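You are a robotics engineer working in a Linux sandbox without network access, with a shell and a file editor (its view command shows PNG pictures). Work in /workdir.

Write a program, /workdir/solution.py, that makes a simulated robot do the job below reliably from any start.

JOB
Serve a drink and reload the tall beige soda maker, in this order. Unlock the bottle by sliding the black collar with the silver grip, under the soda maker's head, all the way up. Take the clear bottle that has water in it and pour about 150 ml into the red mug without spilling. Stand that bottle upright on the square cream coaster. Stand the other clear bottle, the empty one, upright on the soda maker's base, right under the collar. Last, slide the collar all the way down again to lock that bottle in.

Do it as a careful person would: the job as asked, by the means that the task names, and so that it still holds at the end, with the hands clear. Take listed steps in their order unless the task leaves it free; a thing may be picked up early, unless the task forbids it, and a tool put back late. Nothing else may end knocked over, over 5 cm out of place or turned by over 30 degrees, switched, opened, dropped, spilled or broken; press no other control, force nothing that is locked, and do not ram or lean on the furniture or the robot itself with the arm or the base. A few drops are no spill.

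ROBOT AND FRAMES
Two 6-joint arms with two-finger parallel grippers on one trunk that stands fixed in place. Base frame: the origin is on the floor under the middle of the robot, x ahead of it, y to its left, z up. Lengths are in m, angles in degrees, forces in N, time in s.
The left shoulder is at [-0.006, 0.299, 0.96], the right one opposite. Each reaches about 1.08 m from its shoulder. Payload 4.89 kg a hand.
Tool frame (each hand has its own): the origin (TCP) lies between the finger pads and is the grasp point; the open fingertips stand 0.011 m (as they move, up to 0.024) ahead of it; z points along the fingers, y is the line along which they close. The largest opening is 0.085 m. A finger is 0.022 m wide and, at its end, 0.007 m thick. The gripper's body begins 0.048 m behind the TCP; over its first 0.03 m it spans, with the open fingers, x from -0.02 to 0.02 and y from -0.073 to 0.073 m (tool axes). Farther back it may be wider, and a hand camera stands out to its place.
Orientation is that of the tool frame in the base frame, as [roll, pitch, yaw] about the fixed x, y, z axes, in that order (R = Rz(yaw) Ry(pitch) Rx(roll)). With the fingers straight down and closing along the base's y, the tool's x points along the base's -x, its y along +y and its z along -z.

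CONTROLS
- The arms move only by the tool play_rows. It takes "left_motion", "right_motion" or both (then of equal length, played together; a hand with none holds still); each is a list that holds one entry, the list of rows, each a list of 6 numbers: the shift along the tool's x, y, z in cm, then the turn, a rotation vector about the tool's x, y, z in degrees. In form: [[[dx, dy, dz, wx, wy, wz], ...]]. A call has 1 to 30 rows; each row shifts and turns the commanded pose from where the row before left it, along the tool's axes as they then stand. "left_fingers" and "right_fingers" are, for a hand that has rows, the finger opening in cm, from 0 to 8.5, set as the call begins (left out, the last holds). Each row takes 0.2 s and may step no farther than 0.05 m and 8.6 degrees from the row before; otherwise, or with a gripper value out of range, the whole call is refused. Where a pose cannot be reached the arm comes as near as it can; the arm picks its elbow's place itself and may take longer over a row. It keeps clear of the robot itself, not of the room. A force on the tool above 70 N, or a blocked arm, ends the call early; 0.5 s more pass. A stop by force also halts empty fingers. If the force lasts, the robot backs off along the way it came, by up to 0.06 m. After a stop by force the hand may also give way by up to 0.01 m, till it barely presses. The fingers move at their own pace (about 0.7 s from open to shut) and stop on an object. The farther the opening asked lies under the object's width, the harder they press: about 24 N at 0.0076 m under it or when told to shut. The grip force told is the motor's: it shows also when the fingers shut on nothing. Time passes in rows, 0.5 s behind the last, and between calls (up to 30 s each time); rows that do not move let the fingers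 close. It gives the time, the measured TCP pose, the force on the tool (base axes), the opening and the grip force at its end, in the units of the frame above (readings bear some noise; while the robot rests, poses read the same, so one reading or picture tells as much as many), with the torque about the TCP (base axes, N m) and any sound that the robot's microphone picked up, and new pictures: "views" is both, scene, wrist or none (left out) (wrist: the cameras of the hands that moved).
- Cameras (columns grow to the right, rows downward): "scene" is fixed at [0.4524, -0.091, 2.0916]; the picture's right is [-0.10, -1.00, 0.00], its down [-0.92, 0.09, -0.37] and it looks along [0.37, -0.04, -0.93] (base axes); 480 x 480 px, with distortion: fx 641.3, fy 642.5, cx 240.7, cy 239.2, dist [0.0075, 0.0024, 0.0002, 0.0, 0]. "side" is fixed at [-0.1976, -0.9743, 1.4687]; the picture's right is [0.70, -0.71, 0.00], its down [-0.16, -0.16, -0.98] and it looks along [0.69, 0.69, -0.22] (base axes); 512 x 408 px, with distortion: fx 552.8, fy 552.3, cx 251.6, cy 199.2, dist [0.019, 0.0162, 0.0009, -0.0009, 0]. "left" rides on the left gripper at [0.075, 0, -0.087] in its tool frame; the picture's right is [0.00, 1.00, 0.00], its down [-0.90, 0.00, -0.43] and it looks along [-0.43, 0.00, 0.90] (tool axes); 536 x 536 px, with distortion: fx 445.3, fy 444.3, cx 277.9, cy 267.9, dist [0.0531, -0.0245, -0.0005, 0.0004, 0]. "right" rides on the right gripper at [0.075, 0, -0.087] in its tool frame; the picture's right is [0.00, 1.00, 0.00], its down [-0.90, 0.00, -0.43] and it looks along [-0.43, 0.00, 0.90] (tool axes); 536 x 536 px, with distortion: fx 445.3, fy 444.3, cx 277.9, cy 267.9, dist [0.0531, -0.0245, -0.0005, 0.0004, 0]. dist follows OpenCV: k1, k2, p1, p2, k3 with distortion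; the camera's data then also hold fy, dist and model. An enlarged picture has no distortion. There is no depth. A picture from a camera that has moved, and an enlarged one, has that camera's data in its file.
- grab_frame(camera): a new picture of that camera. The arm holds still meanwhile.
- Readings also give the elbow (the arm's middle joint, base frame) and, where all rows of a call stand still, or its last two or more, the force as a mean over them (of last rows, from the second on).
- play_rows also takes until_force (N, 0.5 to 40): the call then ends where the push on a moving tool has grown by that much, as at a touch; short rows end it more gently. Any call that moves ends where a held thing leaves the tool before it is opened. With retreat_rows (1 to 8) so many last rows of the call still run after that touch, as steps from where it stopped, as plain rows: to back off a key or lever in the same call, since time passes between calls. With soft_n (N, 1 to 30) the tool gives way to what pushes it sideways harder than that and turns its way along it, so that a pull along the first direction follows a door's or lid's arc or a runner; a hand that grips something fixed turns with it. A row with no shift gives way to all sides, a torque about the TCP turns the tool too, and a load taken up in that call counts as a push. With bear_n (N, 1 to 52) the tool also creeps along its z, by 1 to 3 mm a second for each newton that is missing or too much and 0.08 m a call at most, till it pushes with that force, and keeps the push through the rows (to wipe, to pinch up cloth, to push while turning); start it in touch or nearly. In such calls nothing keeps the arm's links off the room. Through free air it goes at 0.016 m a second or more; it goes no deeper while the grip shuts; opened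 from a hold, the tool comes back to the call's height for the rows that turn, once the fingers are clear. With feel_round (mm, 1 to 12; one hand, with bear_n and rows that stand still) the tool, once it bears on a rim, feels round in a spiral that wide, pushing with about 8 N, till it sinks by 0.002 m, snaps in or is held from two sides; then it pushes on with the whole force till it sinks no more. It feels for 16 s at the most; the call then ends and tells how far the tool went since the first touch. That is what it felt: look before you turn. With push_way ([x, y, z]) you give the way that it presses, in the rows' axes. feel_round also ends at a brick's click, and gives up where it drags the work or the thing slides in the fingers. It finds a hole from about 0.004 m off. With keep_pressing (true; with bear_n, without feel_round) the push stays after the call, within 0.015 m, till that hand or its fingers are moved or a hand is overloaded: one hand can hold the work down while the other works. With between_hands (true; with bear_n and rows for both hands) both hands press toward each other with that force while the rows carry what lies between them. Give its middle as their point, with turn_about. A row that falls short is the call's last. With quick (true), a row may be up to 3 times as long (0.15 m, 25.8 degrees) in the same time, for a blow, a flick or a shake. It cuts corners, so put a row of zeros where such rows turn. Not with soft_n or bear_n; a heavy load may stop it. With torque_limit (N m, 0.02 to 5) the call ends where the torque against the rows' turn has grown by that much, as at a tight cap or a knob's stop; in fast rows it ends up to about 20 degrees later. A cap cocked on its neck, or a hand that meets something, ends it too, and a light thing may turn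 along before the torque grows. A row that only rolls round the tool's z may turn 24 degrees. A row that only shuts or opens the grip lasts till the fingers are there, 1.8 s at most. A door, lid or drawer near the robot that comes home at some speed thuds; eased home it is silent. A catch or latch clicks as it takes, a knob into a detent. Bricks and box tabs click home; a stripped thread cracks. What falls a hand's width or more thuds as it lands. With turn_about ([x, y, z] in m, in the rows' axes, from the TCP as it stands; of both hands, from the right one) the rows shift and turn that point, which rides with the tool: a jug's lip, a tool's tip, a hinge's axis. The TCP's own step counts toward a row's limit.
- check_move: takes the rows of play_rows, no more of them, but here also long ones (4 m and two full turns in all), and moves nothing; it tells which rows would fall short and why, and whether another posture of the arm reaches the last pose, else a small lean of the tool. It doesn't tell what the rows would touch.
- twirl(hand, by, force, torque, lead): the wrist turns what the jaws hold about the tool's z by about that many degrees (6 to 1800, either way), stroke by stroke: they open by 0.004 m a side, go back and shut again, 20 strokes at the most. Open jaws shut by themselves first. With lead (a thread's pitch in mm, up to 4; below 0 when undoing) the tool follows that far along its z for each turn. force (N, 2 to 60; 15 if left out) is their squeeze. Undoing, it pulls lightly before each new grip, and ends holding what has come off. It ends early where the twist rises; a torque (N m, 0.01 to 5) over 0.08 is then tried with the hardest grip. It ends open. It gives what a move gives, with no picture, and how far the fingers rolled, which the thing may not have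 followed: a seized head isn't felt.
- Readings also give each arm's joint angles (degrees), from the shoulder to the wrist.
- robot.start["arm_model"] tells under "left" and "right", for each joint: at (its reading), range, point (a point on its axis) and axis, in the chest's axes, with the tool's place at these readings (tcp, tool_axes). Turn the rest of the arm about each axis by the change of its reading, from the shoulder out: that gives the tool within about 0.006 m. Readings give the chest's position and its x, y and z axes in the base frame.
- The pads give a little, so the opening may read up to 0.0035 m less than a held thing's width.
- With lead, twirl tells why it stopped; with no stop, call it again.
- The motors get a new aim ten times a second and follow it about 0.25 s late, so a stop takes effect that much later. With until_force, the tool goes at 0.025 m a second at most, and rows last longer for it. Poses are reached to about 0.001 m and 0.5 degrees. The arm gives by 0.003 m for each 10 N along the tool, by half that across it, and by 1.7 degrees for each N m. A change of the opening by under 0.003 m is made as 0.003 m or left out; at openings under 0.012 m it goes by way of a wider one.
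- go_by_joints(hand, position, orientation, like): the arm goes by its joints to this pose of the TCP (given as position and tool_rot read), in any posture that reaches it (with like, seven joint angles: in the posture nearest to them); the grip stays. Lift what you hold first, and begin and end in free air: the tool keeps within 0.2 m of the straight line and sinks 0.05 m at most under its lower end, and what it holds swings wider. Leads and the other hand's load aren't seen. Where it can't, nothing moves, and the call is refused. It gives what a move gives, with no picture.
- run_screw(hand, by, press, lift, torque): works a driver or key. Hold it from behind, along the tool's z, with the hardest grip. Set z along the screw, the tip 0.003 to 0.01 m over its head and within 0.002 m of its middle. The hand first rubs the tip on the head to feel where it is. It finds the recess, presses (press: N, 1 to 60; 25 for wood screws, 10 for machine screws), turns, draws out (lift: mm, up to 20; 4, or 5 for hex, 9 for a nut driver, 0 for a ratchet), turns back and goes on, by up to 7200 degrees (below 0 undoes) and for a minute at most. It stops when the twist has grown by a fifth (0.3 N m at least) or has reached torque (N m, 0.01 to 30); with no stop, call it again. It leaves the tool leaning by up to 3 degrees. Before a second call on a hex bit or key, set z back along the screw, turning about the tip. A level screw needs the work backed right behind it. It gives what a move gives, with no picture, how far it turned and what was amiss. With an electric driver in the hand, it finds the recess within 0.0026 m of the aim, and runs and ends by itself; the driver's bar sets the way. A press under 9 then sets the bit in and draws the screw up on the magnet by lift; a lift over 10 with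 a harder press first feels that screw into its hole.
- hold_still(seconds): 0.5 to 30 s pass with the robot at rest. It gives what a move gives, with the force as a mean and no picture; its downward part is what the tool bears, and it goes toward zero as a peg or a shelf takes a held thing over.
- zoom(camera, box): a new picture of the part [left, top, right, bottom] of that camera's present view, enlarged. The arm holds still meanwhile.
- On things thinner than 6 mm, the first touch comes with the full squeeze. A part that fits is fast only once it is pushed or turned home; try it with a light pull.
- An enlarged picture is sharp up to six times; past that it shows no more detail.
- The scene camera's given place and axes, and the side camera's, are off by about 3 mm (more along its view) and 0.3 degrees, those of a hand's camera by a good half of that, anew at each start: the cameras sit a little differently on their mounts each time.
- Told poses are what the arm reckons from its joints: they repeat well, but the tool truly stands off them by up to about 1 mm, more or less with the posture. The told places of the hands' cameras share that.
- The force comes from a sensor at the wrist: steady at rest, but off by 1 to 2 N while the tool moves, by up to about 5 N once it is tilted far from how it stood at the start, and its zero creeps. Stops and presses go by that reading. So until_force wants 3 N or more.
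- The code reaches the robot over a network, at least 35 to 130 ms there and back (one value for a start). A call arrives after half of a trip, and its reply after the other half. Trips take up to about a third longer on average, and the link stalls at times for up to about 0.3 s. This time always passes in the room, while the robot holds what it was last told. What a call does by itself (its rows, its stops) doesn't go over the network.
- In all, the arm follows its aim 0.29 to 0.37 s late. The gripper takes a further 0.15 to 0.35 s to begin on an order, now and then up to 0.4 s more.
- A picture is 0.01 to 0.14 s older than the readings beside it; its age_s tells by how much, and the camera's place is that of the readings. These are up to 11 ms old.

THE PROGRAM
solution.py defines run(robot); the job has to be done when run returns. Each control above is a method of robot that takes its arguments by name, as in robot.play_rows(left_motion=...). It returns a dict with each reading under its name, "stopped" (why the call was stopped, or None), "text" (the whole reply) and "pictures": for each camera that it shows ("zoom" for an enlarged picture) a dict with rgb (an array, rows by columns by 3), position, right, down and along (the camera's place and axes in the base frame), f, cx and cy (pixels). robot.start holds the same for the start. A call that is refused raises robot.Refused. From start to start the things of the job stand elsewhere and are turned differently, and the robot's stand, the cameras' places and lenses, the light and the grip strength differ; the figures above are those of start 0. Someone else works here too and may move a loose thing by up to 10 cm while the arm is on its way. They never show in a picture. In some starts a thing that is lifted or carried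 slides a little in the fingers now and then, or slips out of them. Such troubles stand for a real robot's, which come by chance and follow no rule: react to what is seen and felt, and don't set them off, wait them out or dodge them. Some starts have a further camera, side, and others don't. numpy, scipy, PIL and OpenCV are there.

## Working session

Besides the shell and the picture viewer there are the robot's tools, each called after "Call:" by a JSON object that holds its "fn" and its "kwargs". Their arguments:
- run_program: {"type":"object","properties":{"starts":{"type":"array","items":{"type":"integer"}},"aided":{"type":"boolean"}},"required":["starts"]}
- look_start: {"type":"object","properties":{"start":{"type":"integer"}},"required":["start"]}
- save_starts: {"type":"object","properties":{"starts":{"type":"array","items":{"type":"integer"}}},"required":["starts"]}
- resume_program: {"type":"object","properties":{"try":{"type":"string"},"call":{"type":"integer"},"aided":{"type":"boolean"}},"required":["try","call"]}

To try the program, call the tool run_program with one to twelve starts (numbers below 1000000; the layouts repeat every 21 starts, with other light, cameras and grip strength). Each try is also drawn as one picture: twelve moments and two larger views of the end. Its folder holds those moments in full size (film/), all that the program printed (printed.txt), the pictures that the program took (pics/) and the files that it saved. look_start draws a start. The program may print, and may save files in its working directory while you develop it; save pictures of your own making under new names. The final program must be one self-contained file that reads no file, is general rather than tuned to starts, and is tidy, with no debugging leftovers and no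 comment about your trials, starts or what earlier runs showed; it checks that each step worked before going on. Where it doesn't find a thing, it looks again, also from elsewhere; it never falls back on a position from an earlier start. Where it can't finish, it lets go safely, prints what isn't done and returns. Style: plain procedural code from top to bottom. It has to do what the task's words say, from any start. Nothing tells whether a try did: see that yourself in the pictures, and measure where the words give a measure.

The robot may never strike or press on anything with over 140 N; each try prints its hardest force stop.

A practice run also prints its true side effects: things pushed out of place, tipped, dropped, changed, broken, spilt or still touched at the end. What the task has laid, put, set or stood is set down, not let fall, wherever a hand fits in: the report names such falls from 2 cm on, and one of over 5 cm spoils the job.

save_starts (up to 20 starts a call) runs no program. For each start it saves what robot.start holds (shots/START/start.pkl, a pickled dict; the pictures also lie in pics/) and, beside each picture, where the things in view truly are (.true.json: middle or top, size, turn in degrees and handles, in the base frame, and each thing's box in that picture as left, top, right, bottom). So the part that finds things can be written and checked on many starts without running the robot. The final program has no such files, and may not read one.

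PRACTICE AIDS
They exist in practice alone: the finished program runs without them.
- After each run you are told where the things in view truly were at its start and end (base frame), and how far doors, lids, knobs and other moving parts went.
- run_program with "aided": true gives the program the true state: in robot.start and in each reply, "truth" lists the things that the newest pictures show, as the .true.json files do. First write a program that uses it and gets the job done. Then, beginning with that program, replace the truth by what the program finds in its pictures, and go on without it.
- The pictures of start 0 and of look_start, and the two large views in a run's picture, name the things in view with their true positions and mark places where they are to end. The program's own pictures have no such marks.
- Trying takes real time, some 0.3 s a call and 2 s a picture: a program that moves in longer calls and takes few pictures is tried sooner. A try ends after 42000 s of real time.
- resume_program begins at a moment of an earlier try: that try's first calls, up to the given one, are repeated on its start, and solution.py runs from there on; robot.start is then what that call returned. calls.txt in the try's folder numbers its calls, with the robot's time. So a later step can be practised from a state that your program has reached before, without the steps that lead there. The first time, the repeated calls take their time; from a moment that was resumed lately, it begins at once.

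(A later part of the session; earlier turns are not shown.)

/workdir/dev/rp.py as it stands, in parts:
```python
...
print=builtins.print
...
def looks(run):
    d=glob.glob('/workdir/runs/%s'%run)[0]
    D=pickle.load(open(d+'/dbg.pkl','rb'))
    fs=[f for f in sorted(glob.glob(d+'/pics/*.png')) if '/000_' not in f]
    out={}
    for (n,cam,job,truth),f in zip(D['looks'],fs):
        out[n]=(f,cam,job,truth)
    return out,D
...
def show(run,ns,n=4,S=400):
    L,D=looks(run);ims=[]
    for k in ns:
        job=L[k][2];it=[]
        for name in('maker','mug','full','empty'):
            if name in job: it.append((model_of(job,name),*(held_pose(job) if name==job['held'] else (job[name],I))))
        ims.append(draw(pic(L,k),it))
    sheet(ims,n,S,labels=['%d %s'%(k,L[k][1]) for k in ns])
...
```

Call:
{"fn": "run_program", "kwargs": {"starts": [10,11,12,13,14,15,16,17,18,19,20,21], "aided": true}}

```text
start 10: the program ran to its end; ended at 431 s after 255 calls; force stops 0; side effects: none; picture: runs/017_start10/film.png
truly, at the start (base frame, m): bottle collar middle [0.968, 0.074, 1.159], slid to 0.046 (shut 0.0, open 0.046); soda bottle middle [0.985, 0.074, 1.031], turned 0.0 degrees; mug middle [0.787, -0.359, 0.942], turned -91.0 degrees; transfer coaster middle [0.759, 0.175, 0.902], turned 115.0 degrees; soda bottle middle [1.028, -0.046, 1.011], turned -2.0 degrees; soda maker seat top [0.985, 0.074, 0.921], turned -90.0 degrees
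truly, at the end (base frame, m): bottle collar middle [0.968, 0.074, 1.159], slid to 0.046 (shut 0.0, open 0.046); soda bottle middle [0.766, 0.179, 1.016], turned 23.0 degrees; mug middle [0.787, -0.359, 0.942], turned -91.0 degrees; transfer coaster middle [0.759, 0.175, 0.902], turned 116.0 degrees; soda bottle middle [0.984, 0.075, 1.031], turned 18.0 degrees; soda maker seat top [0.985, 0.074, 0.921], turned -90.0 degrees
truly, parts that move: bottle collar slides from 0 (shut) to 46 (open) mm: 46 at the start, -0 to 46 on the way, 46 at the end; soda maker gas key slides from 0 (shut) to 8 (open) mm: -0 at the start, -0 to -0 on the way, -0 at the end; citrus press lever turns from 0 (shut) to 60 (open) degrees: -0 at the start, -0 to -0 on the way, -0 at the end; baking counter first fourth drawer slides from 0 (shut) to 432 (open) mm: 0 at the start, 0 to 0 on the way, 0 at the end; baking counter first third drawer slides from 0 (shut) to 432 (open) mm: 0 at the start, 0 to 0 on the way, 0 at the end; milk frother key slides from 0 (shut) to 3 (open) mm: -0 at the start, -0 to -0 on the way, -0 at the end; coffee mill crank turns from 0 (shut) to 360 (open) degrees: -0 at the start, -0 to -0 on the way, -0 at the end
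Trouble: the coaster was not found.
   !! MOVED full [ 0.687 -0.081  1.011] [ 0.691 -0.08   1.011] 7.0 14.0 call 162
Done: about 144 ml served, and the soda maker is reloaded.
calls 255 looks 90 t 430.6 cpu 46

start 11: the program ran to its end; ended at 325 s after 181 calls; force stops 0; side effects: none; picture: runs/017_start11/film.png
truly, at the start (base frame, m): bottle collar middle [0.968, 0.15, 1.159], slid to 0.046 (shut 0.0, open 0.046); soda bottle middle [0.985, 0.15, 1.031], turned 0.0 degrees; mug middle [0.833, -0.064, 0.942], turned -3.0 degrees; transfer coaster middle [0.705, 0.104, 0.902], turned -161.0 degrees; soda bottle middle [1.027, -0.018, 1.011], turned -20.0 degrees; soda maker seat top [0.985, 0.15, 0.921], turned -90.0 degrees
truly, at the end (base frame, m): bottle collar middle [0.968, 0.15, 1.159], slid to 0.046 (shut 0.0, open 0.046); soda bottle middle [0.708, 0.104, 1.016], turned 1.0 degrees; mug middle [0.833, -0.064, 0.942], turned -3.0 degrees; transfer coaster middle [0.705, 0.104, 0.902], turned -161.0 degrees; soda bottle middle [0.979, 0.144, 1.031], turned 3.0 degrees; soda maker seat top [0.985, 0.15, 0.921], turned -90.0 degrees
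truly, parts that move: bottle collar slides from 0 (shut) to 46 (open) mm: 46 at the start, -0 to 46 on the way, 46 at the end; soda maker gas key slides from 0 (shut) to 8 (open) mm: -0 at the start, -0 to -0 on the way, -0 at the end; coffee mill crank turns from 0 (shut) to 360 (open) degrees: -0 at the start, -0 to -0 on the way, -0 at the end; citrus press lever turns from 0 (shut) to 60 (open) degrees: -0 at the start, -0 to -0 on the way, -0 at the end; baking counter first fourth drawer slides from 0 (shut) to 432 (open) mm: 0 at the start, 0 to 0 on the way, 0 at the end; baking counter first third drawer slides from 0 (shut) to 432 (open) mm: 0 at the start, 0 to 0 on the way, 0 at the end; milk frother key slides from 0 (shut) to 3 (open) mm: -0 at the start, -0 to -0 on the way, -0 at the end
Done: about 143 ml served, and the soda maker is reloaded.
calls 181 looks 57 t 325.0 cpu 29

start 12: the program ran to its end; ended at 430 s after 247 calls; force stops 0; side effects: none; picture: runs/017_start12/film.png
truly, at the start (base frame, m): bottle collar middle [0.971, 0.02, 1.159], slid to 0.046 (shut 0.0, open 0.046); soda bottle middle [0.988, 0.02, 1.031], turned 0.0 degrees; mug middle [0.79, -0.261, 0.942], turned -153.0 degrees; transfer coaster middle [0.717, 0.144, 0.902], turned -169.0 degrees; soda bottle middle [0.855, -0.056, 1.011], turned 78.0 degrees; soda maker seat top [0.988, 0.02, 0.921], turned -90.0 degrees
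truly, at the end (base frame, m): bottle collar middle [0.971, 0.02, 1.205], slid to 0.0002 (shut 0.0, open 0.046); soda bottle middle [0.691, -0.12, 1.011], turned 31.0 degrees; mug middle [0.79, -0.261, 0.942], turned -153.0 degrees; transfer coaster middle [0.717, 0.144, 0.902], turned -169.0 degrees; soda bottle middle [0.855, -0.056, 1.011], turned 78.0 degrees; soda maker seat top [0.988, 0.02, 0.921], turned -90.0 degrees
truly, parts that move: bottle collar slides from 0 (shut) to 46 (open) mm: 46 at the start, -0 to 46 on the way, 0.2 at the end; soda maker gas key slides from 0 (shut) to 8 (open) mm: -0 at the start, -0 to -0 on the way, -0 at the end; citrus press lever turns from 0 (shut) to 60 (open) degrees: -0 at the start, -0 to -0 on the way, -0 at the end; baking counter first fourth drawer slides from 0 (shut) to 432 (open) mm: 0 at the start, 0 to 0 on the way, 0 at the end; coffee mill crank turns from 0 (shut) to 360 (open) degrees: -0 at the start, -0 to -0 on the way, -0 at the end; baking counter first third drawer slides from 0 (shut) to 432 (open) mm: 0 at the start, 0 to 0 on the way, 0 at the end
   !! MOVED empty [ 0.855 -0.056  1.011] [ 0.759 -0.139  0.995] 78.0 32.0 call 103
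   !! MOVED empty [ 0.759 -0.139  0.995] [ 0.855 -0.056  1.011] 32.0 78.0 call 103
   !! MOVED empty [ 0.855 -0.056  1.011] [ 0.759 -0.139  1.008] 78.0 26.0 call 104
   !! MOVED empty [ 0.759 -0.139  1.008] [ 0.855 -0.056  1.011] 26.0 78.0 call 104
   !! MOVED empty [ 0.855 -0.056  1.011] [ 0.759 -0.139  1.008] 78.0 26.0 call 105
   !! MOVED empty [ 0.759 -0.139  1.008] [ 0.855 -0.056  1.011] 26.0 78.0 call 105
   !! MOVED empty [ 0.855 -0.056  1.011] [ 0.759 -0.139  1.008] 78.0 26.0 call 106
   !! MOVED empty [ 0.759 -0.139  1.008] [ 0.855 -0.056  1.011] 26.0 78.0 call 106
   !! MOVED empty [ 0.855 -0.056  1.011] [ 0.759 -0.139  1.008] 78.0 26.0 call 107
   !! MOVED empty [ 0.759 -0.139  1.008] [ 0.855 -0.056  1.011] 26.0 78.0 call 107
   !! MOVED empty [ 0.855 -0.056  1.011] [ 0.759 -0.139  1.008] 78.0 26.0 call 108
   !! MOVED empty [ 0.759 -0.139  1.008] [ 0.855 -0.056  1.011] 26.0 78.0 call 108
   !! MOVED empty [ 0.855 -0.056  1.011] [ 0.759 -0.139  1.008] 78.0 26.0 call 109
   !! MOVED empty [ 0.759 -0.139  1.008] [ 0.855 -0.056  1.011] 26.0 78.0 call 109
   !! MOVED empty [ 0.855 -0.056  1.011] [ 0.76  -0.139  0.995] 78.0 30.0 call 126
   !! MOVED empty [ 0.76  -0.139  0.995] [ 0.855 -0.056  1.011] 30.0 78.0 call 126
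   !! MOVED empty [ 0.855 -0.056  1.011] [ 0.759 -0.138  1.01 ] 78.0 25.0 call 127
   !! MOVED empty [ 0.759 -0.138  1.01 ] [ 0.855 -0.056  1.011] 25.0 78.0 call 127
   !! MOVED empty [ 0.855 -0.056  1.011] [ 0.759 -0.138  1.009] 78.0 25.0 call 128
   !! MOVED empty [ 0.759 -0.138  1.009] [ 0.855 -0.056  1.011] 25.0 78.0 call 128
   !! MOVED empty [ 0.855 -0.056  1.011] [ 0.759 -0.138  1.01 ] 78.0 25.0 call 129
   !! MOVED empty [ 0.759 -0.138  1.01 ] [ 0.855 -0.056  1.011] 25.0 78.0 call 129
Trouble: the coaster was not found.
Trouble: the coaster was not found.
Trouble: the coaster was not found.
Not done: stand the bottle on the coaster; stand the empty bottle under the collar; lock it in; clear the hands.
calls 247 looks 106 t 429.9 cpu 87

start 13: the program ran to its end; ended at 443 s after 277 calls; force stops 0; side effects: none; picture: runs/017_start13/film.png
truly, at the start (base frame, m): bottle collar middle [0.968, 0.105, 1.159], slid to 0.046 (shut 0.0, open 0.046); soda bottle middle [0.985, 0.105, 1.031], turned 0.0 degrees; mug middle [0.757, -0.296, 0.942], turned -66.0 degrees; transfer coaster middle [0.816, 0.142, 0.902], turned 52.0 degrees; soda bottle middle [0.906, -0.107, 1.011], turned 71.0 degrees; soda maker seat top [0.985, 0.105, 0.921], turned -90.0 degrees
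truly, at the end (base frame, m): bottle collar middle [0.968, 0.105, 1.159], slid to 0.046 (shut 0.0, open 0.046); soda bottle middle [0.816, 0.14, 1.016], turned 5.0 degrees; mug middle [0.757, -0.296, 0.942], turned -66.0 degrees; transfer coaster middle [0.816, 0.142, 0.902], turned 52.0 degrees; soda bottle middle [0.984, 0.105, 1.031], turned 89.0 degrees; soda maker seat top [0.985, 0.105, 0.921], turned -90.0 degrees
truly, parts that move: bottle collar slides from 0 (shut) to 46 (open) mm: 46 at the start, -0 to 46 on the way, 46 at the end; soda maker gas key slides from 0 (shut) to 8 (open) mm: -0 at the start, -0 to -0 on the way, -0 at the end; coffee mill crank turns from 0 (shut) to 360 (open) degrees: -0 at the start, -0 to -0 on the way, -0 at the end; citrus press lever turns from 0 (shut) to 60 (open) degrees: -0 at the start, -0 to -0 on the way, -0 at the end; baking counter first fourth drawer slides from 0 (shut) to 432 (open) mm: 0 at the start, 0 to 0 on the way, 0 at the end; baking counter first third drawer slides from 0 (shut) to 432 (open) mm: 0 at the start, 0 to 0 on the way, 0 at the end
Trouble: the water level does not show.
Trouble: the coaster was not found.
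   !!    call 187 stopped: stopped in row 8 (right hand): the held thing left the tool; the commanded pose is now the measured one
Trouble: the right hand was stopped in row 8 (right hand): the held thing left the tool; the commanded pose is now the measured one.
Trouble in clearing up: the right hand fell short of its pose.
   !! JUMP empty   #216 score 1.53 [0.43 0.55 0.56] [ 0.69 -0.06  0.9 ] [ 0.667 -0.063  0.9  ] err [ 4. -3.] kept [ 1.  -0.5]
   !!    call 266 stopped: stopped in row 2 (left hand): the held thing left the tool; the commanded pose is now the measured one
Done: about 159 ml served, and the soda maker is reloaded.
calls 277 looks 106 t 443.2 cpu 57

start 14: the program ran to its end; ended at 296 s after 168 calls; force stops 0; side effects: none; picture: runs/017_start14/film.png
truly, at the start (base frame, m): bottle collar middle [0.968, 0.159, 1.159], slid to 0.046 (shut 0.0, open 0.046); soda bottle middle [0.985, 0.159, 1.031], turned 0.0 degrees; mug middle [0.676, -0.178, 0.942], turned 156.0 degrees; transfer coaster middle [0.702, 0.072, 0.902], turned 136.0 degrees; soda bottle middle [0.849, 0.057, 1.011], turned -38.0 degrees; soda maker seat top [0.985, 0.159, 0.921], turned -90.0 degrees
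truly, at the end (base frame, m): bottle collar middle [0.969, 0.159, 1.159], slid to 0.046 (shut 0.0, open 0.046); soda bottle middle [0.705, 0.071, 1.016], turned 29.0 degrees; mug middle [0.676, -0.178, 0.942], turned 156.0 degrees; transfer coaster middle [0.702, 0.072, 0.902], turned 136.0 degrees; soda bottle middle [0.983, 0.159, 1.031], turned 30.0 degrees; soda maker seat top [0.985, 0.159, 0.921], turned -90.0 degrees
truly, parts that move: bottle collar slides from 0 (shut) to 46 (open) mm: 46 at the start, -0 to 46 on the way, 46 at the end; soda maker gas key slides from 0 (shut) to 8 (open) mm: -0 at the start, -0 to -0 on the way, -0 at the end; citrus press lever turns from 0 (shut) to 60 (open) degrees: -0 at the start, -0 to -0 on the way, -0 at the end; coffee mill crank turns from 0 (shut) to 360 (open) degrees: -0 at the start, -0 to -0 on the way, -0 at the end; baking counter first fourth drawer slides from 0 (shut) to 432 (open) mm: 0 at the start, 0 to 0 on the way, 0 at the end; baking counter first third drawer slides from 0 (shut) to 432 (open) mm: 0 at the start, 0 to 0 on the way, 0 at the end
Done: about 139 ml served, and the soda maker is reloaded.
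calls 168 looks 53 t 295.5 cpu 31

start 15: the program ran to its end; ended at 328 s after 183 calls; force stops 0; side effects: none; picture: runs/017_start15/film.png
truly, at the start (base frame, m): bottle collar middle [0.968, 0.151, 1.159], slid to 0.046 (shut 0.0, open 0.046); soda bottle middle [0.985, 0.151, 1.031], turned 0.0 degrees; mug middle [0.699, 0.017, 0.942], turned -172.0 degrees; transfer coaster middle [0.705, 0.153, 0.902], turned -122.0 degrees; soda bottle middle [0.922, -0.03, 1.011], turned 106.0 degrees; soda maker seat top [0.985, 0.151, 0.921], turned -90.0 degrees
truly, at the end (base frame, m): bottle collar middle [0.969, 0.15, 1.159], slid to 0.046 (shut 0.0, open 0.046); soda bottle middle [0.705, 0.154, 1.016], turned 8.0 degrees; mug middle [0.699, 0.017, 0.942], turned -173.0 degrees; transfer coaster middle [0.705, 0.153, 0.902], turned -122.0 degrees; soda bottle middle [0.981, 0.146, 1.031], turned 145.0 degrees; soda maker seat top [0.986, 0.151, 0.921], turned -90.0 degrees
truly, parts that move: bottle collar slides from 0 (shut) to 46 (open) mm: 46 at the start, -0 to 46 on the way, 46 at the end; soda maker gas key slides from 0 (shut) to 8 (open) mm: -0 at the start, -0 to -0 on the way, -0 at the end; citrus press lever turns from 0 (shut) to 60 (open) degrees: -0 at the start, -0 to -0 on the way, -0 at the end; baking counter first fourth drawer slides from 0 (shut) to 432 (open) mm: 0 at the start, 0 to 0 on the way, 0 at the end; coffee mill crank turns from 0 (shut) to 360 (open) degrees: -0 at the start, -0 to -0 on the way, -0 at the end; baking counter first third drawer slides from 0 (shut) to 432 (open) mm: 0 at the start, 0 to 0 on the way, 0 at the end
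   !! MOVED empty [ 0.924 -0.032  1.012] [ 0.928 -0.032  1.012] 111.0 113.0 call 113
Done: about 140 ml served, and the soda maker is reloaded.
calls 183 looks 57 t 327.8 cpu 32

start 16: the program ran to its end; ended at 343 s after 202 calls; force stops 0; side effects: none; picture: runs/017_start16/film.png
truly, at the start (base frame, m): bottle collar middle [0.925, 0.02, 1.159], slid to 0.046 (shut 0.0, open 0.046); soda bottle middle [0.942, 0.02, 1.031], turned 0.0 degrees; mug middle [0.689, -0.223, 0.942], turned -69.0 degrees; transfer coaster middle [0.749, -0.078, 0.902], turned 16.0 degrees; soda bottle middle [0.94, -0.136, 1.011], turned -55.0 degrees; soda maker seat top [0.942, 0.02, 0.921], turned -90.0 degrees
truly, at the end (base frame, m): bottle collar middle [0.925, 0.02, 1.205], slid to 0.0001 (shut 0.0, open 0.046); soda bottle middle [0.699, 0.121, 1.011], turned 6.0 degrees; mug middle [0.689, -0.223, 0.942], turned -69.0 degrees; transfer coaster middle [0.749, -0.078, 0.902], turned 16.0 degrees; soda bottle middle [0.94, -0.136, 1.011], turned -55.0 degrees; soda maker seat top [0.942, 0.02, 0.921], turned -90.0 degrees
truly, parts that move: bottle collar slides from 0 (shut) to 46 (open) mm: 46 at the start, -0 to 46 on the way, 0.1 at the end; soda maker gas key slides from 0 (shut) to 8 (open) mm: -0 at the start, -0 to -0 on the way, -0 at the end; citrus press lever turns from 0 (shut) to 60 (open) degrees: -0 at the start, -0 to -0 on the way, -0 at the end; baking counter first fourth drawer slides from 0 (shut) to 432 (open) mm: 0 at the start, 0 to 0 on the way, 0 at the end; coffee mill crank turns from 0 (shut) to 360 (open) degrees: -0 at the start, -0 to -0 on the way, -0 at the end; baking counter first third drawer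 slides from 0 (shut) to 432 (open) mm: 0 at the start, 0 to 0 on the way, 0 at the end
Trouble: the coaster was not found.
Trouble: the coaster was not found.
Trouble: the coaster was not found.
Not done: stand the bottle on the coaster; stand the empty bottle under the collar; lock it in; clear the hands.
calls 202 looks 82 t 343.1 cpu 70

start 17: the program ran to its end; ended at 428 s after 255 calls; force stops 0; side effects: soda maker was pushed out of place; picture: runs/017_start17/film.png
truly, at the start (base frame, m): bottle collar middle [0.912, 0.07, 1.159], slid to 0.046 (shut 0.0, open 0.046); soda bottle middle [0.929, 0.07, 1.031], turned 0.0 degrees; mug middle [0.789, -0.201, 0.942], turned -106.0 degrees; transfer coaster middle [0.774, 0.087, 0.902], turned -142.0 degrees; soda bottle middle [0.823, -0.064, 1.011], turned -76.0 degrees; soda maker seat top [0.929, 0.07, 0.921], turned -90.0 degrees
truly, at the end (base frame, m): bottle collar middle [0.854, 0.04, 1.164], slid to 0.046 (shut 0.0, open 0.046); soda bottle middle [0.753, 0.08, 1.016], turned -7.0 degrees; mug middle [0.789, -0.201, 0.942], turned -106.0 degrees; transfer coaster middle [0.774, 0.087, 0.902], turned -142.0 degrees; soda bottle middle [0.869, 0.041, 1.036], turned -35.0 degrees; soda maker seat top [0.864, 0.042, 0.925], turned -82.0 degrees; soda maker gas key middle [0.889, 0.045, 1.308], slid to -0.0 (shut 0.0, open 0.008)
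truly, parts that move: bottle collar slides from 0 (shut) to 46 (open) mm: 46 at the start, -0 to 46 on the way, 46 at the end; soda maker gas key slides from 0 (shut) to 8 (open) mm: -0 at the start, -0 to -0 on the way, -0 at the end; citrus press lever turns from 0 (shut) to 60 (open) degrees: -0 at the start, -0 to -0 on the way, -0 at the end; baking counter first fourth drawer slides from 0 (shut) to 432 (open) mm: 0 at the start, 0 to 0 on the way, 0 at the end; coffee mill crank turns from 0 (shut) to 360 (open) degrees: -0 at the start, -0 to -0 on the way, -0 at the end; baking counter first third drawer slides from 0 (shut) to 432 (open) mm: 0 at the start, 0 to 0 on the way, 0 at the end
   !! MOVED empty [0.931 0.07  1.031] [0.934 0.072 1.034] -43.0 -44.0 call 219
   !! MOVED soda maker [0.974 0.07  1.1  ] [0.978 0.072 1.102] -90.0 -91.0 call 219
   !! MOVED soda maker [0.978 0.072 1.102] [0.974 0.072 1.1  ] -91.0 -91.0 call 220
Trouble: the right hand fell short of its pose.
   !! MOVED empty [0.931 0.072 1.032] [0.913 0.066 1.042] -44.0 -42.0 call 221
   !! MOVED soda maker [0.974 0.072 1.1  ] [0.961 0.067 1.107] -91.0 -89.0 call 221
   !! MOVED full [0.776 0.085 1.016] [0.758 0.08  1.016] 8.0 -1.0 call 222
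   !! MOVED empty [0.913 0.066 1.042] [0.873 0.043 1.035] -42.0 -35.0 call 222
   !! MOVED soda maker [0.961 0.067 1.107] [0.917 0.049 1.103] -89.0 -82.0 call 222
   !! MOVED full [0.758 0.08  1.016] [0.753 0.08  1.016] -1.0 -7.0 call 223
   !! MOVED empty [0.873 0.043 1.035] [0.869 0.04  1.036] -35.0 -35.0 call 223
   !! JUMP maker   #231 score 1.05 [0.53 0.10 0.31] [0.937 0.071 0.9  ] [0.893 0.043 0.9  ] err [10.5  5. ] kept [16.6  1.8]
Done: about 152 ml served, and the soda maker is reloaded.
calls 255 looks 79 t 428.4 cpu 37

start 18: the program ran to its end; ended at 389 s after 221 calls; force stops 0; side effects: none; picture: runs/017_start18/film.png
truly, at the start (base frame, m): bottle collar middle [0.901, 0.07, 1.159], slid to 0.046 (shut 0.0, open 0.046); soda bottle middle [0.918, 0.07, 1.031], turned 0.0 degrees; mug middle [0.679, -0.258, 0.942], turned 7.0 degrees; transfer coaster middle [0.806, -0.082, 0.902], turned -123.0 degrees; soda bottle middle [0.964, -0.1, 1.011], turned -174.0 degrees; soda maker seat top [0.918, 0.07, 0.921], turned -90.0 degrees
truly, at the end (base frame, m): bottle collar middle [0.901, 0.07, 1.205], slid to 0.0002 (shut 0.0, open 0.046); soda bottle middle [0.689, 0.12, 1.011], turned 0.0 degrees; mug middle [0.679, -0.258, 0.942], turned 7.0 degrees; transfer coaster middle [0.806, -0.082, 0.902], turned -123.0 degrees; soda bottle middle [0.964, -0.1, 1.011], turned -174.0 degrees; soda maker seat top [0.918, 0.07, 0.921], turned -90.0 degrees
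truly, parts that move: bottle collar slides from 0 (shut) to 46 (open) mm: 46 at the start, -0 to 46 on the way, 0.2 at the end; soda maker gas key slides from 0 (shut) to 8 (open) mm: -0 at the start, -0 to -0 on the way, -0 at the end; citrus press lever turns from 0 (shut) to 60 (open) degrees: -0 at the start, -0 to -0 on the way, -0 at the end; baking counter first fourth drawer slides from 0 (shut) to 432 (open) mm: 0 at the start, 0 to 0 on the way, 0 at the end; coffee mill crank turns from 0 (shut) to 360 (open) degrees: -0 at the start, -0 to -0 on the way, -0 at the end; baking counter first third drawer slides from 0 (shut) to 432 (open) mm: 0 at the start, 0 to 0 on the way, 0 at the end
   !!    call 25 stopped: stopped in row 2 (right hand): the held thing left the tool; the commanded pose is now the measured one
   !!    call 26 stopped: stopped in row 2 (right hand): the held thing left the tool; the commanded pose is now the measured one
Trouble: the coaster was not found.
Trouble: the coaster was not found.
Trouble: the coaster was not found.
Not done: stand the bottle on the coaster; stand the empty bottle under the collar; lock it in; clear the hands.
calls 221 looks 82 t 388.6 cpu 63

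start 19: the program ran to its end; ended at 289 s after 160 calls; force stops 0; side effects: none; picture: runs/017_start19/film.png
truly, at the start (base frame, m): bottle collar middle [0.968, 0.007, 1.159], slid to 0.046 (shut 0.0, open 0.046); soda bottle middle [0.985, 0.007, 1.031], turned 0.0 degrees; mug middle [0.789, -0.284, 0.942], turned 154.0 degrees; transfer coaster middle [0.841, 0.069, 0.902], turned 4.0 degrees; soda bottle middle [0.985, -0.118, 1.011], turned 0.0 degrees; soda maker seat top [0.985, 0.007, 0.921], turned -90.0 degrees
truly, at the end (base frame, m): bottle collar middle [0.968, 0.007, 1.159], slid to 0.046 (shut 0.0, open 0.046); soda bottle middle [0.843, 0.073, 1.016], turned 35.0 degrees; mug middle [0.789, -0.284, 0.942], turned 154.0 degrees; transfer coaster middle [0.841, 0.069, 0.902], turned 4.0 degrees; soda bottle middle [0.984, 0.007, 1.031], turned 46.0 degrees; soda maker seat top [0.985, 0.007, 0.921], turned -90.0 degrees
truly, parts that move: bottle collar slides from 0 (shut) to 46 (open) mm: 46 at the start, -0 to 46 on the way, 46 at the end; soda maker gas key slides from 0 (shut) to 8 (open) mm: -0 at the start, -0 to -0 on the way, -0 at the end; citrus press lever turns from 0 (shut) to 60 (open) degrees: -0 at the start, -0 to -0 on the way, -0 at the end; baking counter first fourth drawer slides from 0 (shut) to 432 (open) mm: 0 at the start, 0 to 0 on the way, 0 at the end; coffee mill crank turns from 0 (shut) to 360 (open) degrees: -0 at the start, -0 to -0 on the way, -0 at the end; baking counter first third drawer slides from 0 (shut) to 432 (open) mm: 0 at the start, 0 to 0 on the way, 0 at the end; milk frother key slides from 0 (shut) to 3 (open) mm: -0 at the start, -0 to -0 on the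 way, -0 at the end
Done: about 159 ml served, and the soda maker is reloaded.
calls 160 looks 53 t 288.5 cpu 28

start 20: the program ran to its end; ended at 290 s after 172 calls; force stops 0; side effects: none; picture: runs/017_start20/film.png
truly, at the start (base frame, m): bottle collar middle [0.913, 0.02, 1.159], slid to 0.046 (shut 0.0, open 0.046); soda bottle middle [0.93, 0.02, 1.031], turned 0.0 degrees; mug middle [0.761, -0.442, 0.942], turned -40.0 degrees; transfer coaster middle [0.68, -0.089, 0.902], turned -71.0 degrees; soda bottle middle [0.865, -0.11, 1.011], turned -19.0 degrees; soda maker seat top [0.93, 0.02, 0.921], turned -90.0 degrees
truly, at the end (base frame, m): bottle collar middle [0.913, 0.02, 1.159], slid to 0.046 (shut 0.0, open 0.046); soda bottle middle [0.682, -0.091, 1.016], turned 0.0 degrees; mug middle [0.761, -0.441, 0.942], turned -39.0 degrees; transfer coaster middle [0.68, -0.089, 0.902], turned -71.0 degrees; soda bottle middle [0.93, 0.018, 1.031], turned 24.0 degrees; soda maker seat top [0.93, 0.02, 0.921], turned -90.0 degrees
truly, parts that move: bottle collar slides from 0 (shut) to 46 (open) mm: 46 at the start, -0 to 46 on the way, 46 at the end; soda maker gas key slides from 0 (shut) to 8 (open) mm: -0 at the start, -0 to -0 on the way, -0 at the end; citrus press lever turns from 0 (shut) to 60 (open) degrees: -0 at the start, -0 to -0 on the way, -0 at the end; baking counter first fourth drawer slides from 0 (shut) to 432 (open) mm: 0 at the start, 0 to 0 on the way, 0 at the end; coffee mill crank turns from 0 (shut) to 360 (open) degrees: -0 at the start, -0 to -0 on the way, -0 at the end; baking counter first third drawer slides from 0 (shut) to 432 (open) mm: 0 at the start, 0 to 0 on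 the way, 0 at the end; milk frother key slides from 0 (shut) to 3 (open) mm: -0 at the start, -0 to -0 on the way, -0 at the end
   !!    call 24 stopped: stopped in row 2 (right hand): the held thing left the tool; the commanded pose is now the measured one
   !!    call 27 stopped: stopped in row 2 (right hand): the held thing left the tool; the commanded pose is now the measured one
   !!    call 158 stopped: stopped in row 2 (left hand): the held thing left the tool; the commanded pose is now the measured one
Done: about 140 ml served, and the soda maker is reloaded.
calls 172 looks 53 t 290.2 cpu 28

start 21: the program ran to its end; ended at 768 s after 494 calls; force stops 0; side effects: none; picture: runs/017_start21/film.png
truly, at the start (base frame, m): bottle collar middle [0.968, -0.024, 1.159], slid to 0.046 (shut 0.0, open 0.046); soda bottle middle [0.985, -0.024, 1.031], turned 0.0 degrees; mug middle [0.797, -0.325, 0.942], turned -32.0 degrees; transfer coaster middle [0.96, 0.119, 0.902], turned 42.0 degrees; soda bottle middle [1.035, -0.158, 1.011], turned -170.0 degrees; soda maker seat top [0.985, -0.024, 0.921], turned -90.0 degrees
truly, at the end (base frame, m): bottle collar middle [0.968, -0.024, 1.159], slid to 0.046 (shut 0.0, open 0.046); soda bottle middle [0.96, 0.117, 1.016], turned 22.0 degrees; mug middle [0.797, -0.325, 0.942], turned -32.0 degrees; transfer coaster middle [0.96, 0.119, 0.902], turned 42.0 degrees; soda bottle middle [0.985, -0.025, 1.031], turned -155.0 degrees; soda maker seat top [0.985, -0.024, 0.921], turned -90.0 degrees
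truly, parts that move: bottle collar slides from 0 (shut) to 46 (open) mm: 46 at the start, -0 to 46 on the way, 46 at the end; soda maker gas key slides from 0 (shut) to 8 (open) mm: -0 at the start, -0 to -0 on the way, -0 at the end; citrus press lever turns from 0 (shut) to 60 (open) degrees: -0 at the start, -0 to -0 on the way, -0 at the end; baking counter first fourth drawer slides from 0 (shut) to 432 (open) mm: 0 at the start, 0 to 0 on the way, 0 at the end; coffee mill crank turns from 0 (shut) to 360 (open) degrees: -0 at the start, -0 to -0 on the way, -0 at the end; baking counter first third drawer slides from 0 (shut) to 432 (open) mm: 0 at the start, 0 to 0 on the way, 0 at the end; milk frother key slides from 0 (shut) to 3 (open) mm: -0 at the start, -0 to -0 on the way, -0 at the end
Trouble: the mug did not get its serving.
Done: about 153 ml served, and the soda maker is reloaded.
calls 494 looks 134 t 768.3 cpu 58
```

```bash
cd /workdir/dev && python brief.py '017_start1[01345679]' '017_start2*' | cut -c1-1500
```

```text
017_start10 collar L 1 -15 0 -90; take full L 1 0 -15.0 [ 0.75 -0.04 0.9 ]; stand full 0.0; Pt -2; take full R 1 0 0.0 ; pour 0.0 1; <empty #83 kept  [8.6 1.4>; w124; P 106; pour 0.0 1; <empty #106 kept  [8.6 1.4>; w41; P 144; stand full coaster 7.5; 
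   NOT FOUND coaster #130 score 0.37 [0.07 0.00 0.15] [0.769 0.183 0.9  ] [0.759 0.175 0.9  ]
  ; 
   NOT FOUND coaster #130 score 0.39 [0.06 0.00 0.16] [0.77  0.185 0.9  ] [0.759 0.175 0.9  ]
  ; 
   NOT FOUND coaster #133 score 0.38 [0.07 0.00 0.16] [0.774 0.188 0.9  ] [0.759 0.175 0.9  ]
  ; 
   NOT FOUND coaster #133 score 0.39 [0.07 0.00 0.17] [0.77  0.185 0.9  ] [0.759 0.175 0.9  ]
  ; 
   NOT FOUND coaster #136 score 0.38 [0.07 0.00 0.15] [0.774 0.188 0.9  ] [0.759 0.175 0.9  ]
  ; 
   NOT FOUND coaster #136 score 0.38 [0.07 0.00 0.17] [0.77  0.185 0.9  ] [0.759 0.175 0.9  ]
  ; 
   Trouble: the coaster was not found.
  ; stand full 0.0; <empty #141 kept  [9.1 1.6>; Pt 160; take full L 1 0 -7.5 ; <empty #160 kept  [8.2 2.4>; 
   !! MOVED full [ 0.687 -0.081  1.011] [ 0.691 -0.08   1.011] 7.0 14.0 call 162
  ; stand full coaster 0.0; Pt 144; take empty R -1 4 7.5 ; <empty #188 kept  [8.3 2.3>; <hold #194 slide -2.0 height 130 w 0.0785 left [-6.9, -0.1, -0.6] tilt 0>; stand empty maker 22.5; <hold #203 slide 2.0 height 130 w 0.0775 left [-7.2, -0.4, -1.3] tilt 1>; <empty #211 kept  [9.4 3. >; N [1.8 3.1 0. ] true [3. 3.]; N [-0.2 -0.5 0. ] true [ 1. -1.]; collar L 1 0 0 90
017_start11 collar L 1 -30 0 -90; take full L 1 0 0.0 ; pour -22.5 -1; w122; P 115; pour -22.5 -1; w32; P 149; stand full coaster 0.0; Pt 143; take empty L -1 4 -45.0 ; stand empty maker -22.5; N [-6.3 -6.4 0. ] true [ 1. -1.]; N [-0.6 1.2 0. ] true [6. 6.]; collar L 1 -15 0 -90
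017_start13 collar L 1 -30 0 -90; take full L 1 0 0.0 ; <water 549 score 0.68 #46>; <water 536 score 0.54 #48>; <water 537 score 0.58 #49>; <water 517 score 0.57 #50>; 
   Trouble: the water level does not show.
  ; stand full -7.5; Pt -5; take full R 1 0 0.0 ; pour 0.0 1; w127; P 120; pour 0.0 1; w27; P 151; stand full coaster 7.5; 
   NOT FOUND coaster #120 score 0.46 [0.24 0.00 0.07] [0.822 0.145 0.9  ] [0.816 0.142 0.9  ]
  ; 
   NOT FOUND coaster #120 score 0.46 [0.24 0.00 0.06] [0.815 0.14  0.9  ] [0.816 0.142 0.9  ]
  ; 
   NOT FOUND coaster #123 score 0.45 [0.23 0.00 0.07] [0.822 0.145 0.9  ] [0.816 0.142 0.9  ]
  ; 
   NOT FOUND coaster #123 score 0.46 [0.24 0.00 0.06] [0.815 0.14  0.9  ] [0.816 0.142 0.9  ]
  ; 
   NOT FOUND coaster #127 score 0.51 [0.38 0.00 0.12] [0.822 0.285 0.9  ] [0.816 0.142 0.9  ]
  ; 
   NOT FOUND coaster #127 score 0.51 [0.39 0.00 0.11] [0.82  0.285 0.9  ] [0.816 0.142 0.9  ]
  ; 
   Trouble: the coaster was not found.
  ; stand full 0.0; Pt 153; take full L 1 0 -7.5 ; stand full coaster 0.0; Pt 159; take empty R -1 3 -15.0 ; <hold #185 slide 2.0 height 135 w 0.0796 left [-6.2, 0.1, 0.6] tilt 0>; 
   !!    call 187 stopped: stopped in row 8 (right hand): the held thing left the tool; the commanded pose is now the measured one
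  ; 
   Trouble: the right hand was stopped in row 8 (right hand): the held thing left the tool; the commanded pose is now the measured one.
  ; stand empty 0.0; <hold #195 slide 24.0 height 159 w 0.0421 left [-25.8, -1.8, -32.7] tilt 2>; 
   Trouble in clearing up: the right hand fell short of its pose.
  ; stand empty 0.0; <hold #207 slide 24.0 height 183 w 0.0407 left [-24.9, -0.1, -9.6] tilt 1>; <touch 10.6>; <touch 10.6>; 
   !! JUMP empty   #216 score 1.53 [0.43 0.55 0.56] [ 0.69 -0.06  0.9 ] [ 0.667 -0.063  0.9  ] err [ 4. -3.] kept [ 1.  -0.5]
  ; take empty R -1 3 0.0 ; stand empty maker 37.5; N [0.9 1.1 0. ] true [1. 0.]; collar L 1 15 0 90; 
   !!    call 266 stopped: stopped in row 2 (left hand): the held thing left the tool; the commanded pose is now the measured one
  
017_start14 collar R -1 15 15 -90; take full L 1 0 -30.0 ; pour -52.5 -1; w122; P 122; pour -52.5 -1; w25; P 143; stand full coaster 0.0; Pt 139; take empty L -1 4 -82.5 ; <hold #120 slide -6.0 height 130 w 0.0787 left [0.0, -0.5, 0.2] tilt 0>; stand empty maker -15.0; N [ 0.3 -1.1 0. ] true [3. 0.]; collar L 1 0 0 -90
017_start15 collar R -1 30 15 90; take full L 1 0 -7.5 ; pour 0.0 -1; w122; P 128; pour 0.0 -1; w19; P 157; stand full coaster 0.0; Pt 140; take empty L 1 0 -60.0 ; 
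   !! MOVED empty [ 0.924 -0.032  1.012] [ 0.928 -0.032  1.012] 111.0 113.0 call 113
  ; stand empty maker -30.0; <hold #126 slide 6.0 height 110 w 0.0781 left [3.2, -1.0, 0.7] tilt 0>; N [-11.  -3.8  0. ] true [-5. 1.]; N [-1.3 -0.2 0. ] true [5. 5.]; collar L 1 -30 0 -90
017_start16 
   NOT FOUND jug     #5 score 0.35 [0.00 0.06 0.28] [ 0.72  -0.575  0.9  ] None
  ; collar R 1 15 0 90; take full L 1 0 -7.5 ; pour -60.0 -1; w122; P 123; pour -60.0 -1; w24; P 146; stand full coaster -30.0; 
   NOT FOUND coaster #91 score 0.55 [0.00 0.40 0.01] [ 0.747 -0.083  0.9  ] [ 0.749 -0.078  0.9  ]
  ; 
   NOT FOUND coaster #91 score 0.56 [0.00 0.38 0.03] [ 0.75 -0.08  0.9 ] [ 0.749 -0.078  0.9  ]
  ; 
   NOT FOUND coaster #94 score 0.54 [0.00 0.38 0.01] [ 0.752 -0.083  0.9  ] [ 0.749 -0.078  0.9  ]
  ; 
   NOT FOUND coaster #94 score 0.56 [0.00 0.38 0.02] [ 0.75 -0.08  0.9 ] [ 0.749 -0.078  0.9  ]
  ; 
   NOT FOUND coaster #98 score 0.49 [0.00 0.30 0.04] [ 0.752 -0.078  0.9  ] [ 0.749 -0.078  0.9  ]
  ; 
   NOT FOUND coaster #98 score 0.50 [0.00 0.30 0.03] [ 0.75 -0.08  0.9 ] [ 0.749 -0.078  0.9  ]
  ; 
   Trouble: the coaster was not found.
  ; stand full 0.0; Pt 147; take full L 1 0 0.0 ; <hold #127 slide -5.7 height 104 w 0.0776 left [6.6, 0.2, -4.8] tilt 0>; stand full coaster -30.0; 
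   NOT FOUND coaster #133 score 0.53 [0.00 0.33 0.06] [ 0.748 -0.078  0.9  ] [ 0.749 -0.078  0.9  ]
  ; 
   NOT FOUND coaster #133 score 0.56 [0.00 0.39 0.03] [ 0.75 -0.08  0.9 ] [ 0.749 -0.078  0.9  ]
  ; 
   NOT FOUND coaster #136 score 0.54 [0.00 0.33 0.07] [ 0.748 -0.078  0.9  ] [ 0.749 -0.078  0.9  ]
  ; 
   NOT FOUND coaster #136 score 0.57 [0.00 0.38 0.04] [ 0.75 -0.08  0.9 ] [ 0.749 -0.078  0.9  ]
  ; 
   NOT FOUND coaster #140 score 0.53 [0.00 0.32 0.06] [ 0.748 -0.078  0.9  ] [ 0.749 -0.078  0.9  ]
  ; 
   NOT FOUND coaster #140 score 0.56 [0.00 0.38 0.03] [ 0.75 -0.08  0.9 ] [ 0.749 -0.078  0.9  ]
  ; 
   Trouble: the coaster was not found.
  ; stand full 0.0; <touch 5.1>; <touch 5.0>; Pt 126; take full L 1 0 0.0 ; <hold #170 slide -3.3 height 107 w 0.0776 left [8.2, 0.5, -2.7] tilt 0>; stand full coaster -30.0; 
   NOT FOUND coaster #176 score 0.51 [0.00 0.29 0.07] [ 0.749 -0.078  0.9  ] [ 0.749 -0.078  0.9  ]
  ; 
   NOT FOUND coaster #176 score 0.49 [0.00 0.32 0.03] [ 0.75 -0.08  0.9 ] [ 0.749 -0.078  0.9  ]
  ; 
   NOT FOUND coaster #179 score 0.52 [0.00 0.29 0.07] [ 0.749 -0.078  0.9  ] [ 0.749 -0.078  0.9  ]
  ; 
   NOT FOUND coaster #179 score 0.50 [0.00 0.32 0.04] [ 0.75 -0.08  0.9 ] [ 0.749 -0.078  0.9  ]
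  ; 
   NOT FOUND coaster #183 score 0.53 [0.00 0.36 0.02] [ 0.749 -0.083  0.9  ] [ 0.749 -0.078  0.9  ]
  ; 
   NOT FOUND coaster #183 score 0.54 [0.00 0.36 0.03] [ 0.75 -0.08  0.9 ] [ 0.749 -0.078  0.9  ]
  ; 
   Trouble: the coaster was not found.
  ; stand full 0.0; <hold #189 slide 1.3 height 108 w 0.0776 left [8.0, -0.1, -1.0] tilt 0>; Pt 121; <full #199 kept  [-7.8 -0.2>; 
   Not done: stand the bottle on the coaster; stand the empty bottle under the collar; lock it in; clear the hands.
  
017_start17 
   NOT FOUND jug     #5 score 0.22 [0.00 0.23 0.00] [ 0.715 -0.54   0.9  ] None
  ; collar R 1 15 0 -90; take full L 1 0 -15.0 ; pour -75.0 -1; w122; P 112; pour -75.0 -1; w35; P 139; pour -75.0 -1; w8; P 141; pour -75.0 -1; w6; P 136; pour -75.0 -1; w11; P 130; pour -75.0 -1; w17; P 143; stand full coaster 0.0; Pt 152; take empty R -1 3 15.0 ; stand empty maker 52.5; N [-3.2 0.7 0. ] true [-2. 0.]; collar R 1 30 0 90; 
   !! MOVED empty [0.931 0.07  1.031] [0.934 0.072 1.034] -43.0 -44.0 call 219
  ; 
   !! MOVED soda maker [0.974 0.07  1.1  ] [0.978 0.072 1.102] -90.0 -91.0 call 219
  ; 
   !! MOVED soda maker [0.978 0.072 1.102] [0.974 0.072 1.1  ] -91.0 -91.0 call 220
  ; 
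   Trouble: the right hand fell short of its pose.
  ; 
   !! MOVED empty [0.931 0.072 1.032] [0.913 0.066 1.042] -44.0 -42.0 call 221
  ; 
   !! MOVED soda maker [0.974 0.072 1.1  ] [0.961 0.067 1.107] -91.0 -89.0 call 221
  ; 
   !! MOVED full [0.776 0.085 1.016] [0.758 0.08  1.016] 8.0 -1.0 call 222
  ; 
   !! MOVED empty [0.913 0.066 1.042] [0.873 0.043 1.035] -42.0 -35.0 call 222
  ; 
   !! MOVED soda maker [0.961 0.067 1.107] [0.917 0.049 1.103] -89.0 -82.0 call 222
  ; 
   !! MOVED full [0.758 0.08  1.016] [0.753 0.08  1.016] -1.0 -7.0 call 223
  ; 
   !! MOVED empty [0.873 0.043 1.035] [0.869 0.04  1.036] -35.0 -35.0 call 223
  ; collar R 1 30 0 -90; 
   !! JUMP maker   #231 score 1.05 [0.53 0.10 0.31] [0.937 0.071 0.9  ] [0.893 0.043 0.9  ] err [10.5  5. ] kept [16.6  1.8]
  ; collar R 1 30 0 -90; <maker #235 kept  [12.9  3.2>; <maker #254 kept  [11.3  3.4>
017_start19 collar R 1 15 0 90; take full L 1 0 -22.5 ; pour -60.0 -1; w122; P 130; pour -60.0 -1; w17; P 153; stand full coaster 0.0; Pt 159; take empty R 1 0 -7.5 ; stand empty maker 37.5; N [-0.2 0.4 0. ] true [1. 0.]; collar R 1 15 0 90
017_start20 collar R 1 0 0 90; 
   !!    call 24 stopped: stopped in row 2 (right hand): the held thing left the tool; the commanded pose is now the measured one
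  ; 
   !!    call 27 stopped: stopped in row 2 (right hand): the held thing left the tool; the commanded pose is now the measured one
  ; take full R 1 0 -7.5 ; pour 0.0 1; w122; P 109; pour 0.0 1; w38; P 161; stand full coaster 0.0; <touch 5.2>; <touch 5.2>; Pt 140; take empty L 1 0 -60.0 ; stand empty maker -15.0; N [0.4 1.8 0. ] true [0. 2.]; collar L 1 0 0 -90; 
   !!    call 158 stopped: stopped in row 2 (left hand): the held thing left the tool; the commanded pose is now the measured one
  
017_start21 collar R 1 15 0 90; take full L 1 0 -22.5 ; pour -67.5 -1; w122; P 90; pour -67.5 -1; w57; P 113; pour -67.5 -1; w34; P 114; pour -67.5 -1; w33; P 113; pour -67.5 -1; w34; P 124; pour -67.5 -1; w23; P 115; pour -67.5 -1; w32; P 113; pour -67.5 -1; w34; P 116; pour -67.5 -1; w31; P 121; 
   Trouble: the mug did not get its serving.
  ; stand full -7.5; Pt 132; take full L 1 0 -7.5 ; pour -67.5 -1; w15; P 130; pour -67.5 -1; <hold #325 slide 0.7 height 117 w 0.0796 left [-1.0, 0.0, 7.2] tilt 0>; w17; P 136; pour -67.5 -1; <hold #348 slide -0.2 height 117 w 0.0796 left [-0.9, -0.1, 7.0] tilt 0>; w11; P 140; pour -67.5 -1; <hold #371 slide 0.2 height 117 w 0.0796 left [-1.0, 0.1, 6.6] tilt 0>; w7; P 136; pour -67.5 -1; <hold #383 slide 0.7 height 118 w 0.0796 left [-0.8, -0.6, 7.5] tilt 0>; w11; P 135; pour -67.5 -1; w12; P 147; stand full coaster 0.0; Pt 153; take empty R 1 0 0.0 ; stand empty maker 15.0; N [4.3 0.1 0. ] true [5. 0.]; N [-1.9 1.8 0. ] true [0. 1.]; collar R 1 15 0 -90
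```

```bash
cd /workdir/dev && grep -v "MOVED" ../runs/017_start16/log.txt | grep -A14 -m1 "stand full coaster"; echo; grep -B3 -A28 "neck offset" ../runs/017_start17/log.txt | cut -c1-130 | head -50
```

```text
stand full coaster -30.0
   NOT FOUND coaster #91 score 0.55 [0.00 0.40 0.01] [ 0.747 -0.083  0.9  ] [ 0.749 -0.078  0.9  ]
   NOT FOUND coaster #91 score 0.56 [0.00 0.38 0.03] [ 0.75 -0.08  0.9 ] [ 0.749 -0.078  0.9  ]
   NOT FOUND coaster #94 score 0.54 [0.00 0.38 0.01] [ 0.752 -0.083  0.9  ] [ 0.749 -0.078  0.9  ]
   NOT FOUND coaster #94 score 0.56 [0.00 0.38 0.02] [ 0.75 -0.08  0.9 ] [ 0.749 -0.078  0.9  ]
   NOT FOUND coaster #98 score 0.49 [0.00 0.30 0.04] [ 0.752 -0.078  0.9  ] [ 0.749 -0.078  0.9  ]
   NOT FOUND coaster #98 score 0.50 [0.00 0.30 0.03] [ 0.75 -0.08  0.9 ] [ 0.749 -0.078  0.9  ]
Trouble: the coaster was not found.
stand full None 0.0
   maker   #103 score 0.80 [0.00 0.49 0.16] n 5 err [-2.9 -4.2] kept [ 1.2 -1.2] 
   water 370 score 1.52 #104
   hold #104 slide -1.1 height 110 w 0.078 left [0.4, -0.7, -0.1] tilt 0
   touch stopped in row 20  foot 0.1 [0.8, -0.5, -3.1]
   water 364 score 1.46 #108
   POURED by touch 147

   hold #194 slide -4.0 height 135 w 0.0796 left [0.3, -0.9, 0.1] tilt 0
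   touch stopped in row 21  foot 0.0 [2.1, -1.0, 1.9]
   empty   #203 score 1.21 [0.48 0.41 0.17] n 3 err [0.6 0.1] kept [1.3 1.8] 
   neck offset [-3.2  0.7  0. ] true [-2.  0.]
collar ('right', 1) 30 0 90
   maker   #216 score 1.10 [0.56 0.13 0.27] n 5 err [2.6 0.1] kept [7.5 1. ] 
   !! MOVED empty [0.931 0.07  1.031] [0.934 0.072 1.034] -43.0 -44.0 call 219
   !! MOVED soda maker [0.974 0.07  1.1  ] [0.978 0.072 1.102] -90.0 -91.0 call 219
   !! MOVED soda maker [0.978 0.072 1.102] [0.974 0.072 1.1  ] -91.0 -91.0 call 220
Trouble: the right hand fell short of its pose.
   !! MOVED empty [0.931 0.072 1.032] [0.913 0.066 1.042] -44.0 -42.0 call 221
   !! MOVED soda maker [0.974 0.072 1.1  ] [0.961 0.067 1.107] -91.0 -89.0 call 221
   !! MOVED full [0.776 0.085 1.016] [0.758 0.08  1.016] 8.0 -1.0 call 222
   !! MOVED empty [0.913 0.066 1.042] [0.873 0.043 1.035] -42.0 -35.0 call 222
   !! MOVED soda maker [0.961 0.067 1.107] [0.917 0.049 1.103] -89.0 -82.0 call 222
   !! MOVED full [0.758 0.08  1.016] [0.753 0.08  1.016] -1.0 -7.0 call 223
   !! MOVED empty [0.873 0.043 1.035] [0.869 0.04  1.036] -35.0 -35.0 call 223
collar ('right', 1) 30 0 -90
   !! JUMP maker   #231 score 1.05 [0.53 0.10 0.31] [0.937 0.071 0.9  ] [0.893 0.043 0.9  ] err [10.5  5. ] kept [16.6  1.8]
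collar ('right', 1) 30 0 -90
   maker   #235 score 0.95 [0.51 0.12 0.33] n 2 err [5.6 2.8] kept [12.9  3.2] 
   collar z 46.0 F 6.2 [1.1, -1.0] 0.0096 other [1.0, -1.6, -0.7]
   collar z 2.1 F 13.1 [-2.1, -2.8] 0.0096 other [0.8, -1.6, -0.6]
   collar z 0.6 F 17.9 [-2.0, -2.8] 0.0096 other [0.9, -1.6, -0.6]
   collar z 0.5 F 22.9 [-1.8, -2.9] 0.0096 other [0.8, -1.7, -0.6]
   collar z 0.6 F 7.4 [-2.4, -3.1] 0.0096 other [1.0, -1.8, -0.6]
   collar z 0.7 F 3.9 [-2.7, -2.9] 0.0096 other [0.8, -1.7, -0.4]
   collar z 0.7 F 0.7 [-3.1, -3.2] 0.0096 other [0.8, -1.7, -0.6]
   collar height 0.0 seen 46.5 -0.5 0.0
   maker   #254 score 1.24 [0.77 0.33] n 3 err [8.9 3.2] kept [11.3  3.4] 
Done: about 152 ml served, and the soda maker is reloaded.
calls 255 looks 79 t 428.4 cpu 37
```

```bash
cd /workdir/dev && grep -E "maker  " ../runs/017_start17/log.txt | cut -c1-120 | head -14; python - <<'E'
from rp import *
L,D=looks('017_start17')
for i in range(215,224):
    c,a,r=D['calls'][i]
    print(i+1,c,len(a.get('right_motion',[[]])[0]),a.get('right_fingers'),r.get('right_position'),r.get('right_contact_force'),r.get('right_grip_width'),r.get('stopped'))
show('017_start17',[214,215,216],3,500)
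E
```

```text
   maker   #5 score 1.70 [0.81 0.40 0.49] n 3 err [ 1. -0.] kept [ 0.3 -1.9] 
   maker   #11 score 1.95 [0.83 0.45 0.53] n 4 err [ 0.3 -1.9] kept [ 0.6 -1.1] 
   maker   #43 score 0.98 [0.55 0.28] n 4 err [ 5.6 -1.1] kept [-0.2 -1.5] 
   maker   #191 score 0.97 [0.54 0.00 0.28] n 5 err [ 4.8 -1.5] kept [2.6 0.1] 
   maker   #216 score 1.10 [0.56 0.13 0.27] n 5 err [2.6 0.1] kept [7.5 1. ] 
   !! JUMP maker   #231 score 1.05 [0.53 0.10 0.31] [0.937 0.071 0.9  ] [0.893 0.043 0.9  ] err [10.5  5. ] kept [16.6  
   maker   #235 score 0.95 [0.51 0.12 0.33] n 2 err [5.6 2.8] kept [12.9  3.2] 
   maker   #254 score 1.24 [0.77 0.33] n 3 err [8.9 3.2] kept [11.3  3.4] 
216 grab_frame 0 None None None None None
217 play_rows 3 2.4 [0.8106, 0.0339, 1.2091] [2.2, -0.8, 1.7] 0.0244 None
218 play_rows 2 None [0.8166, 0.0346, 1.2095] [1.9, -0.5, 1.4] 0.0244 None
219 play_rows 7 None [0.8658, 0.0648, 1.212] [-4.0, -2.2, 3.1] 0.0248 None
220 play_rows 2 None [0.8709, 0.0655, 1.2049] [-0.2, -0.6, -2.3] 0.0241 None
221 play_rows 3 8.5 [0.8726, 0.0652, 1.2002] [5.4, -0.2, -12.2] 0.084 None
222 play_rows 8 None [0.8209, 0.0353, 1.2039] [8.6, 1.1, -11.7] 0.0832 None
223 play_rows 20 None [0.4643, -0.184, 1.3806] [1.0, 0.6, 2.5] 0.0848 None
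224 play_rows 2 None [0.4705, -0.1851, 1.3807] [1.1, 0.5, 2.6] 0.0848 None
```

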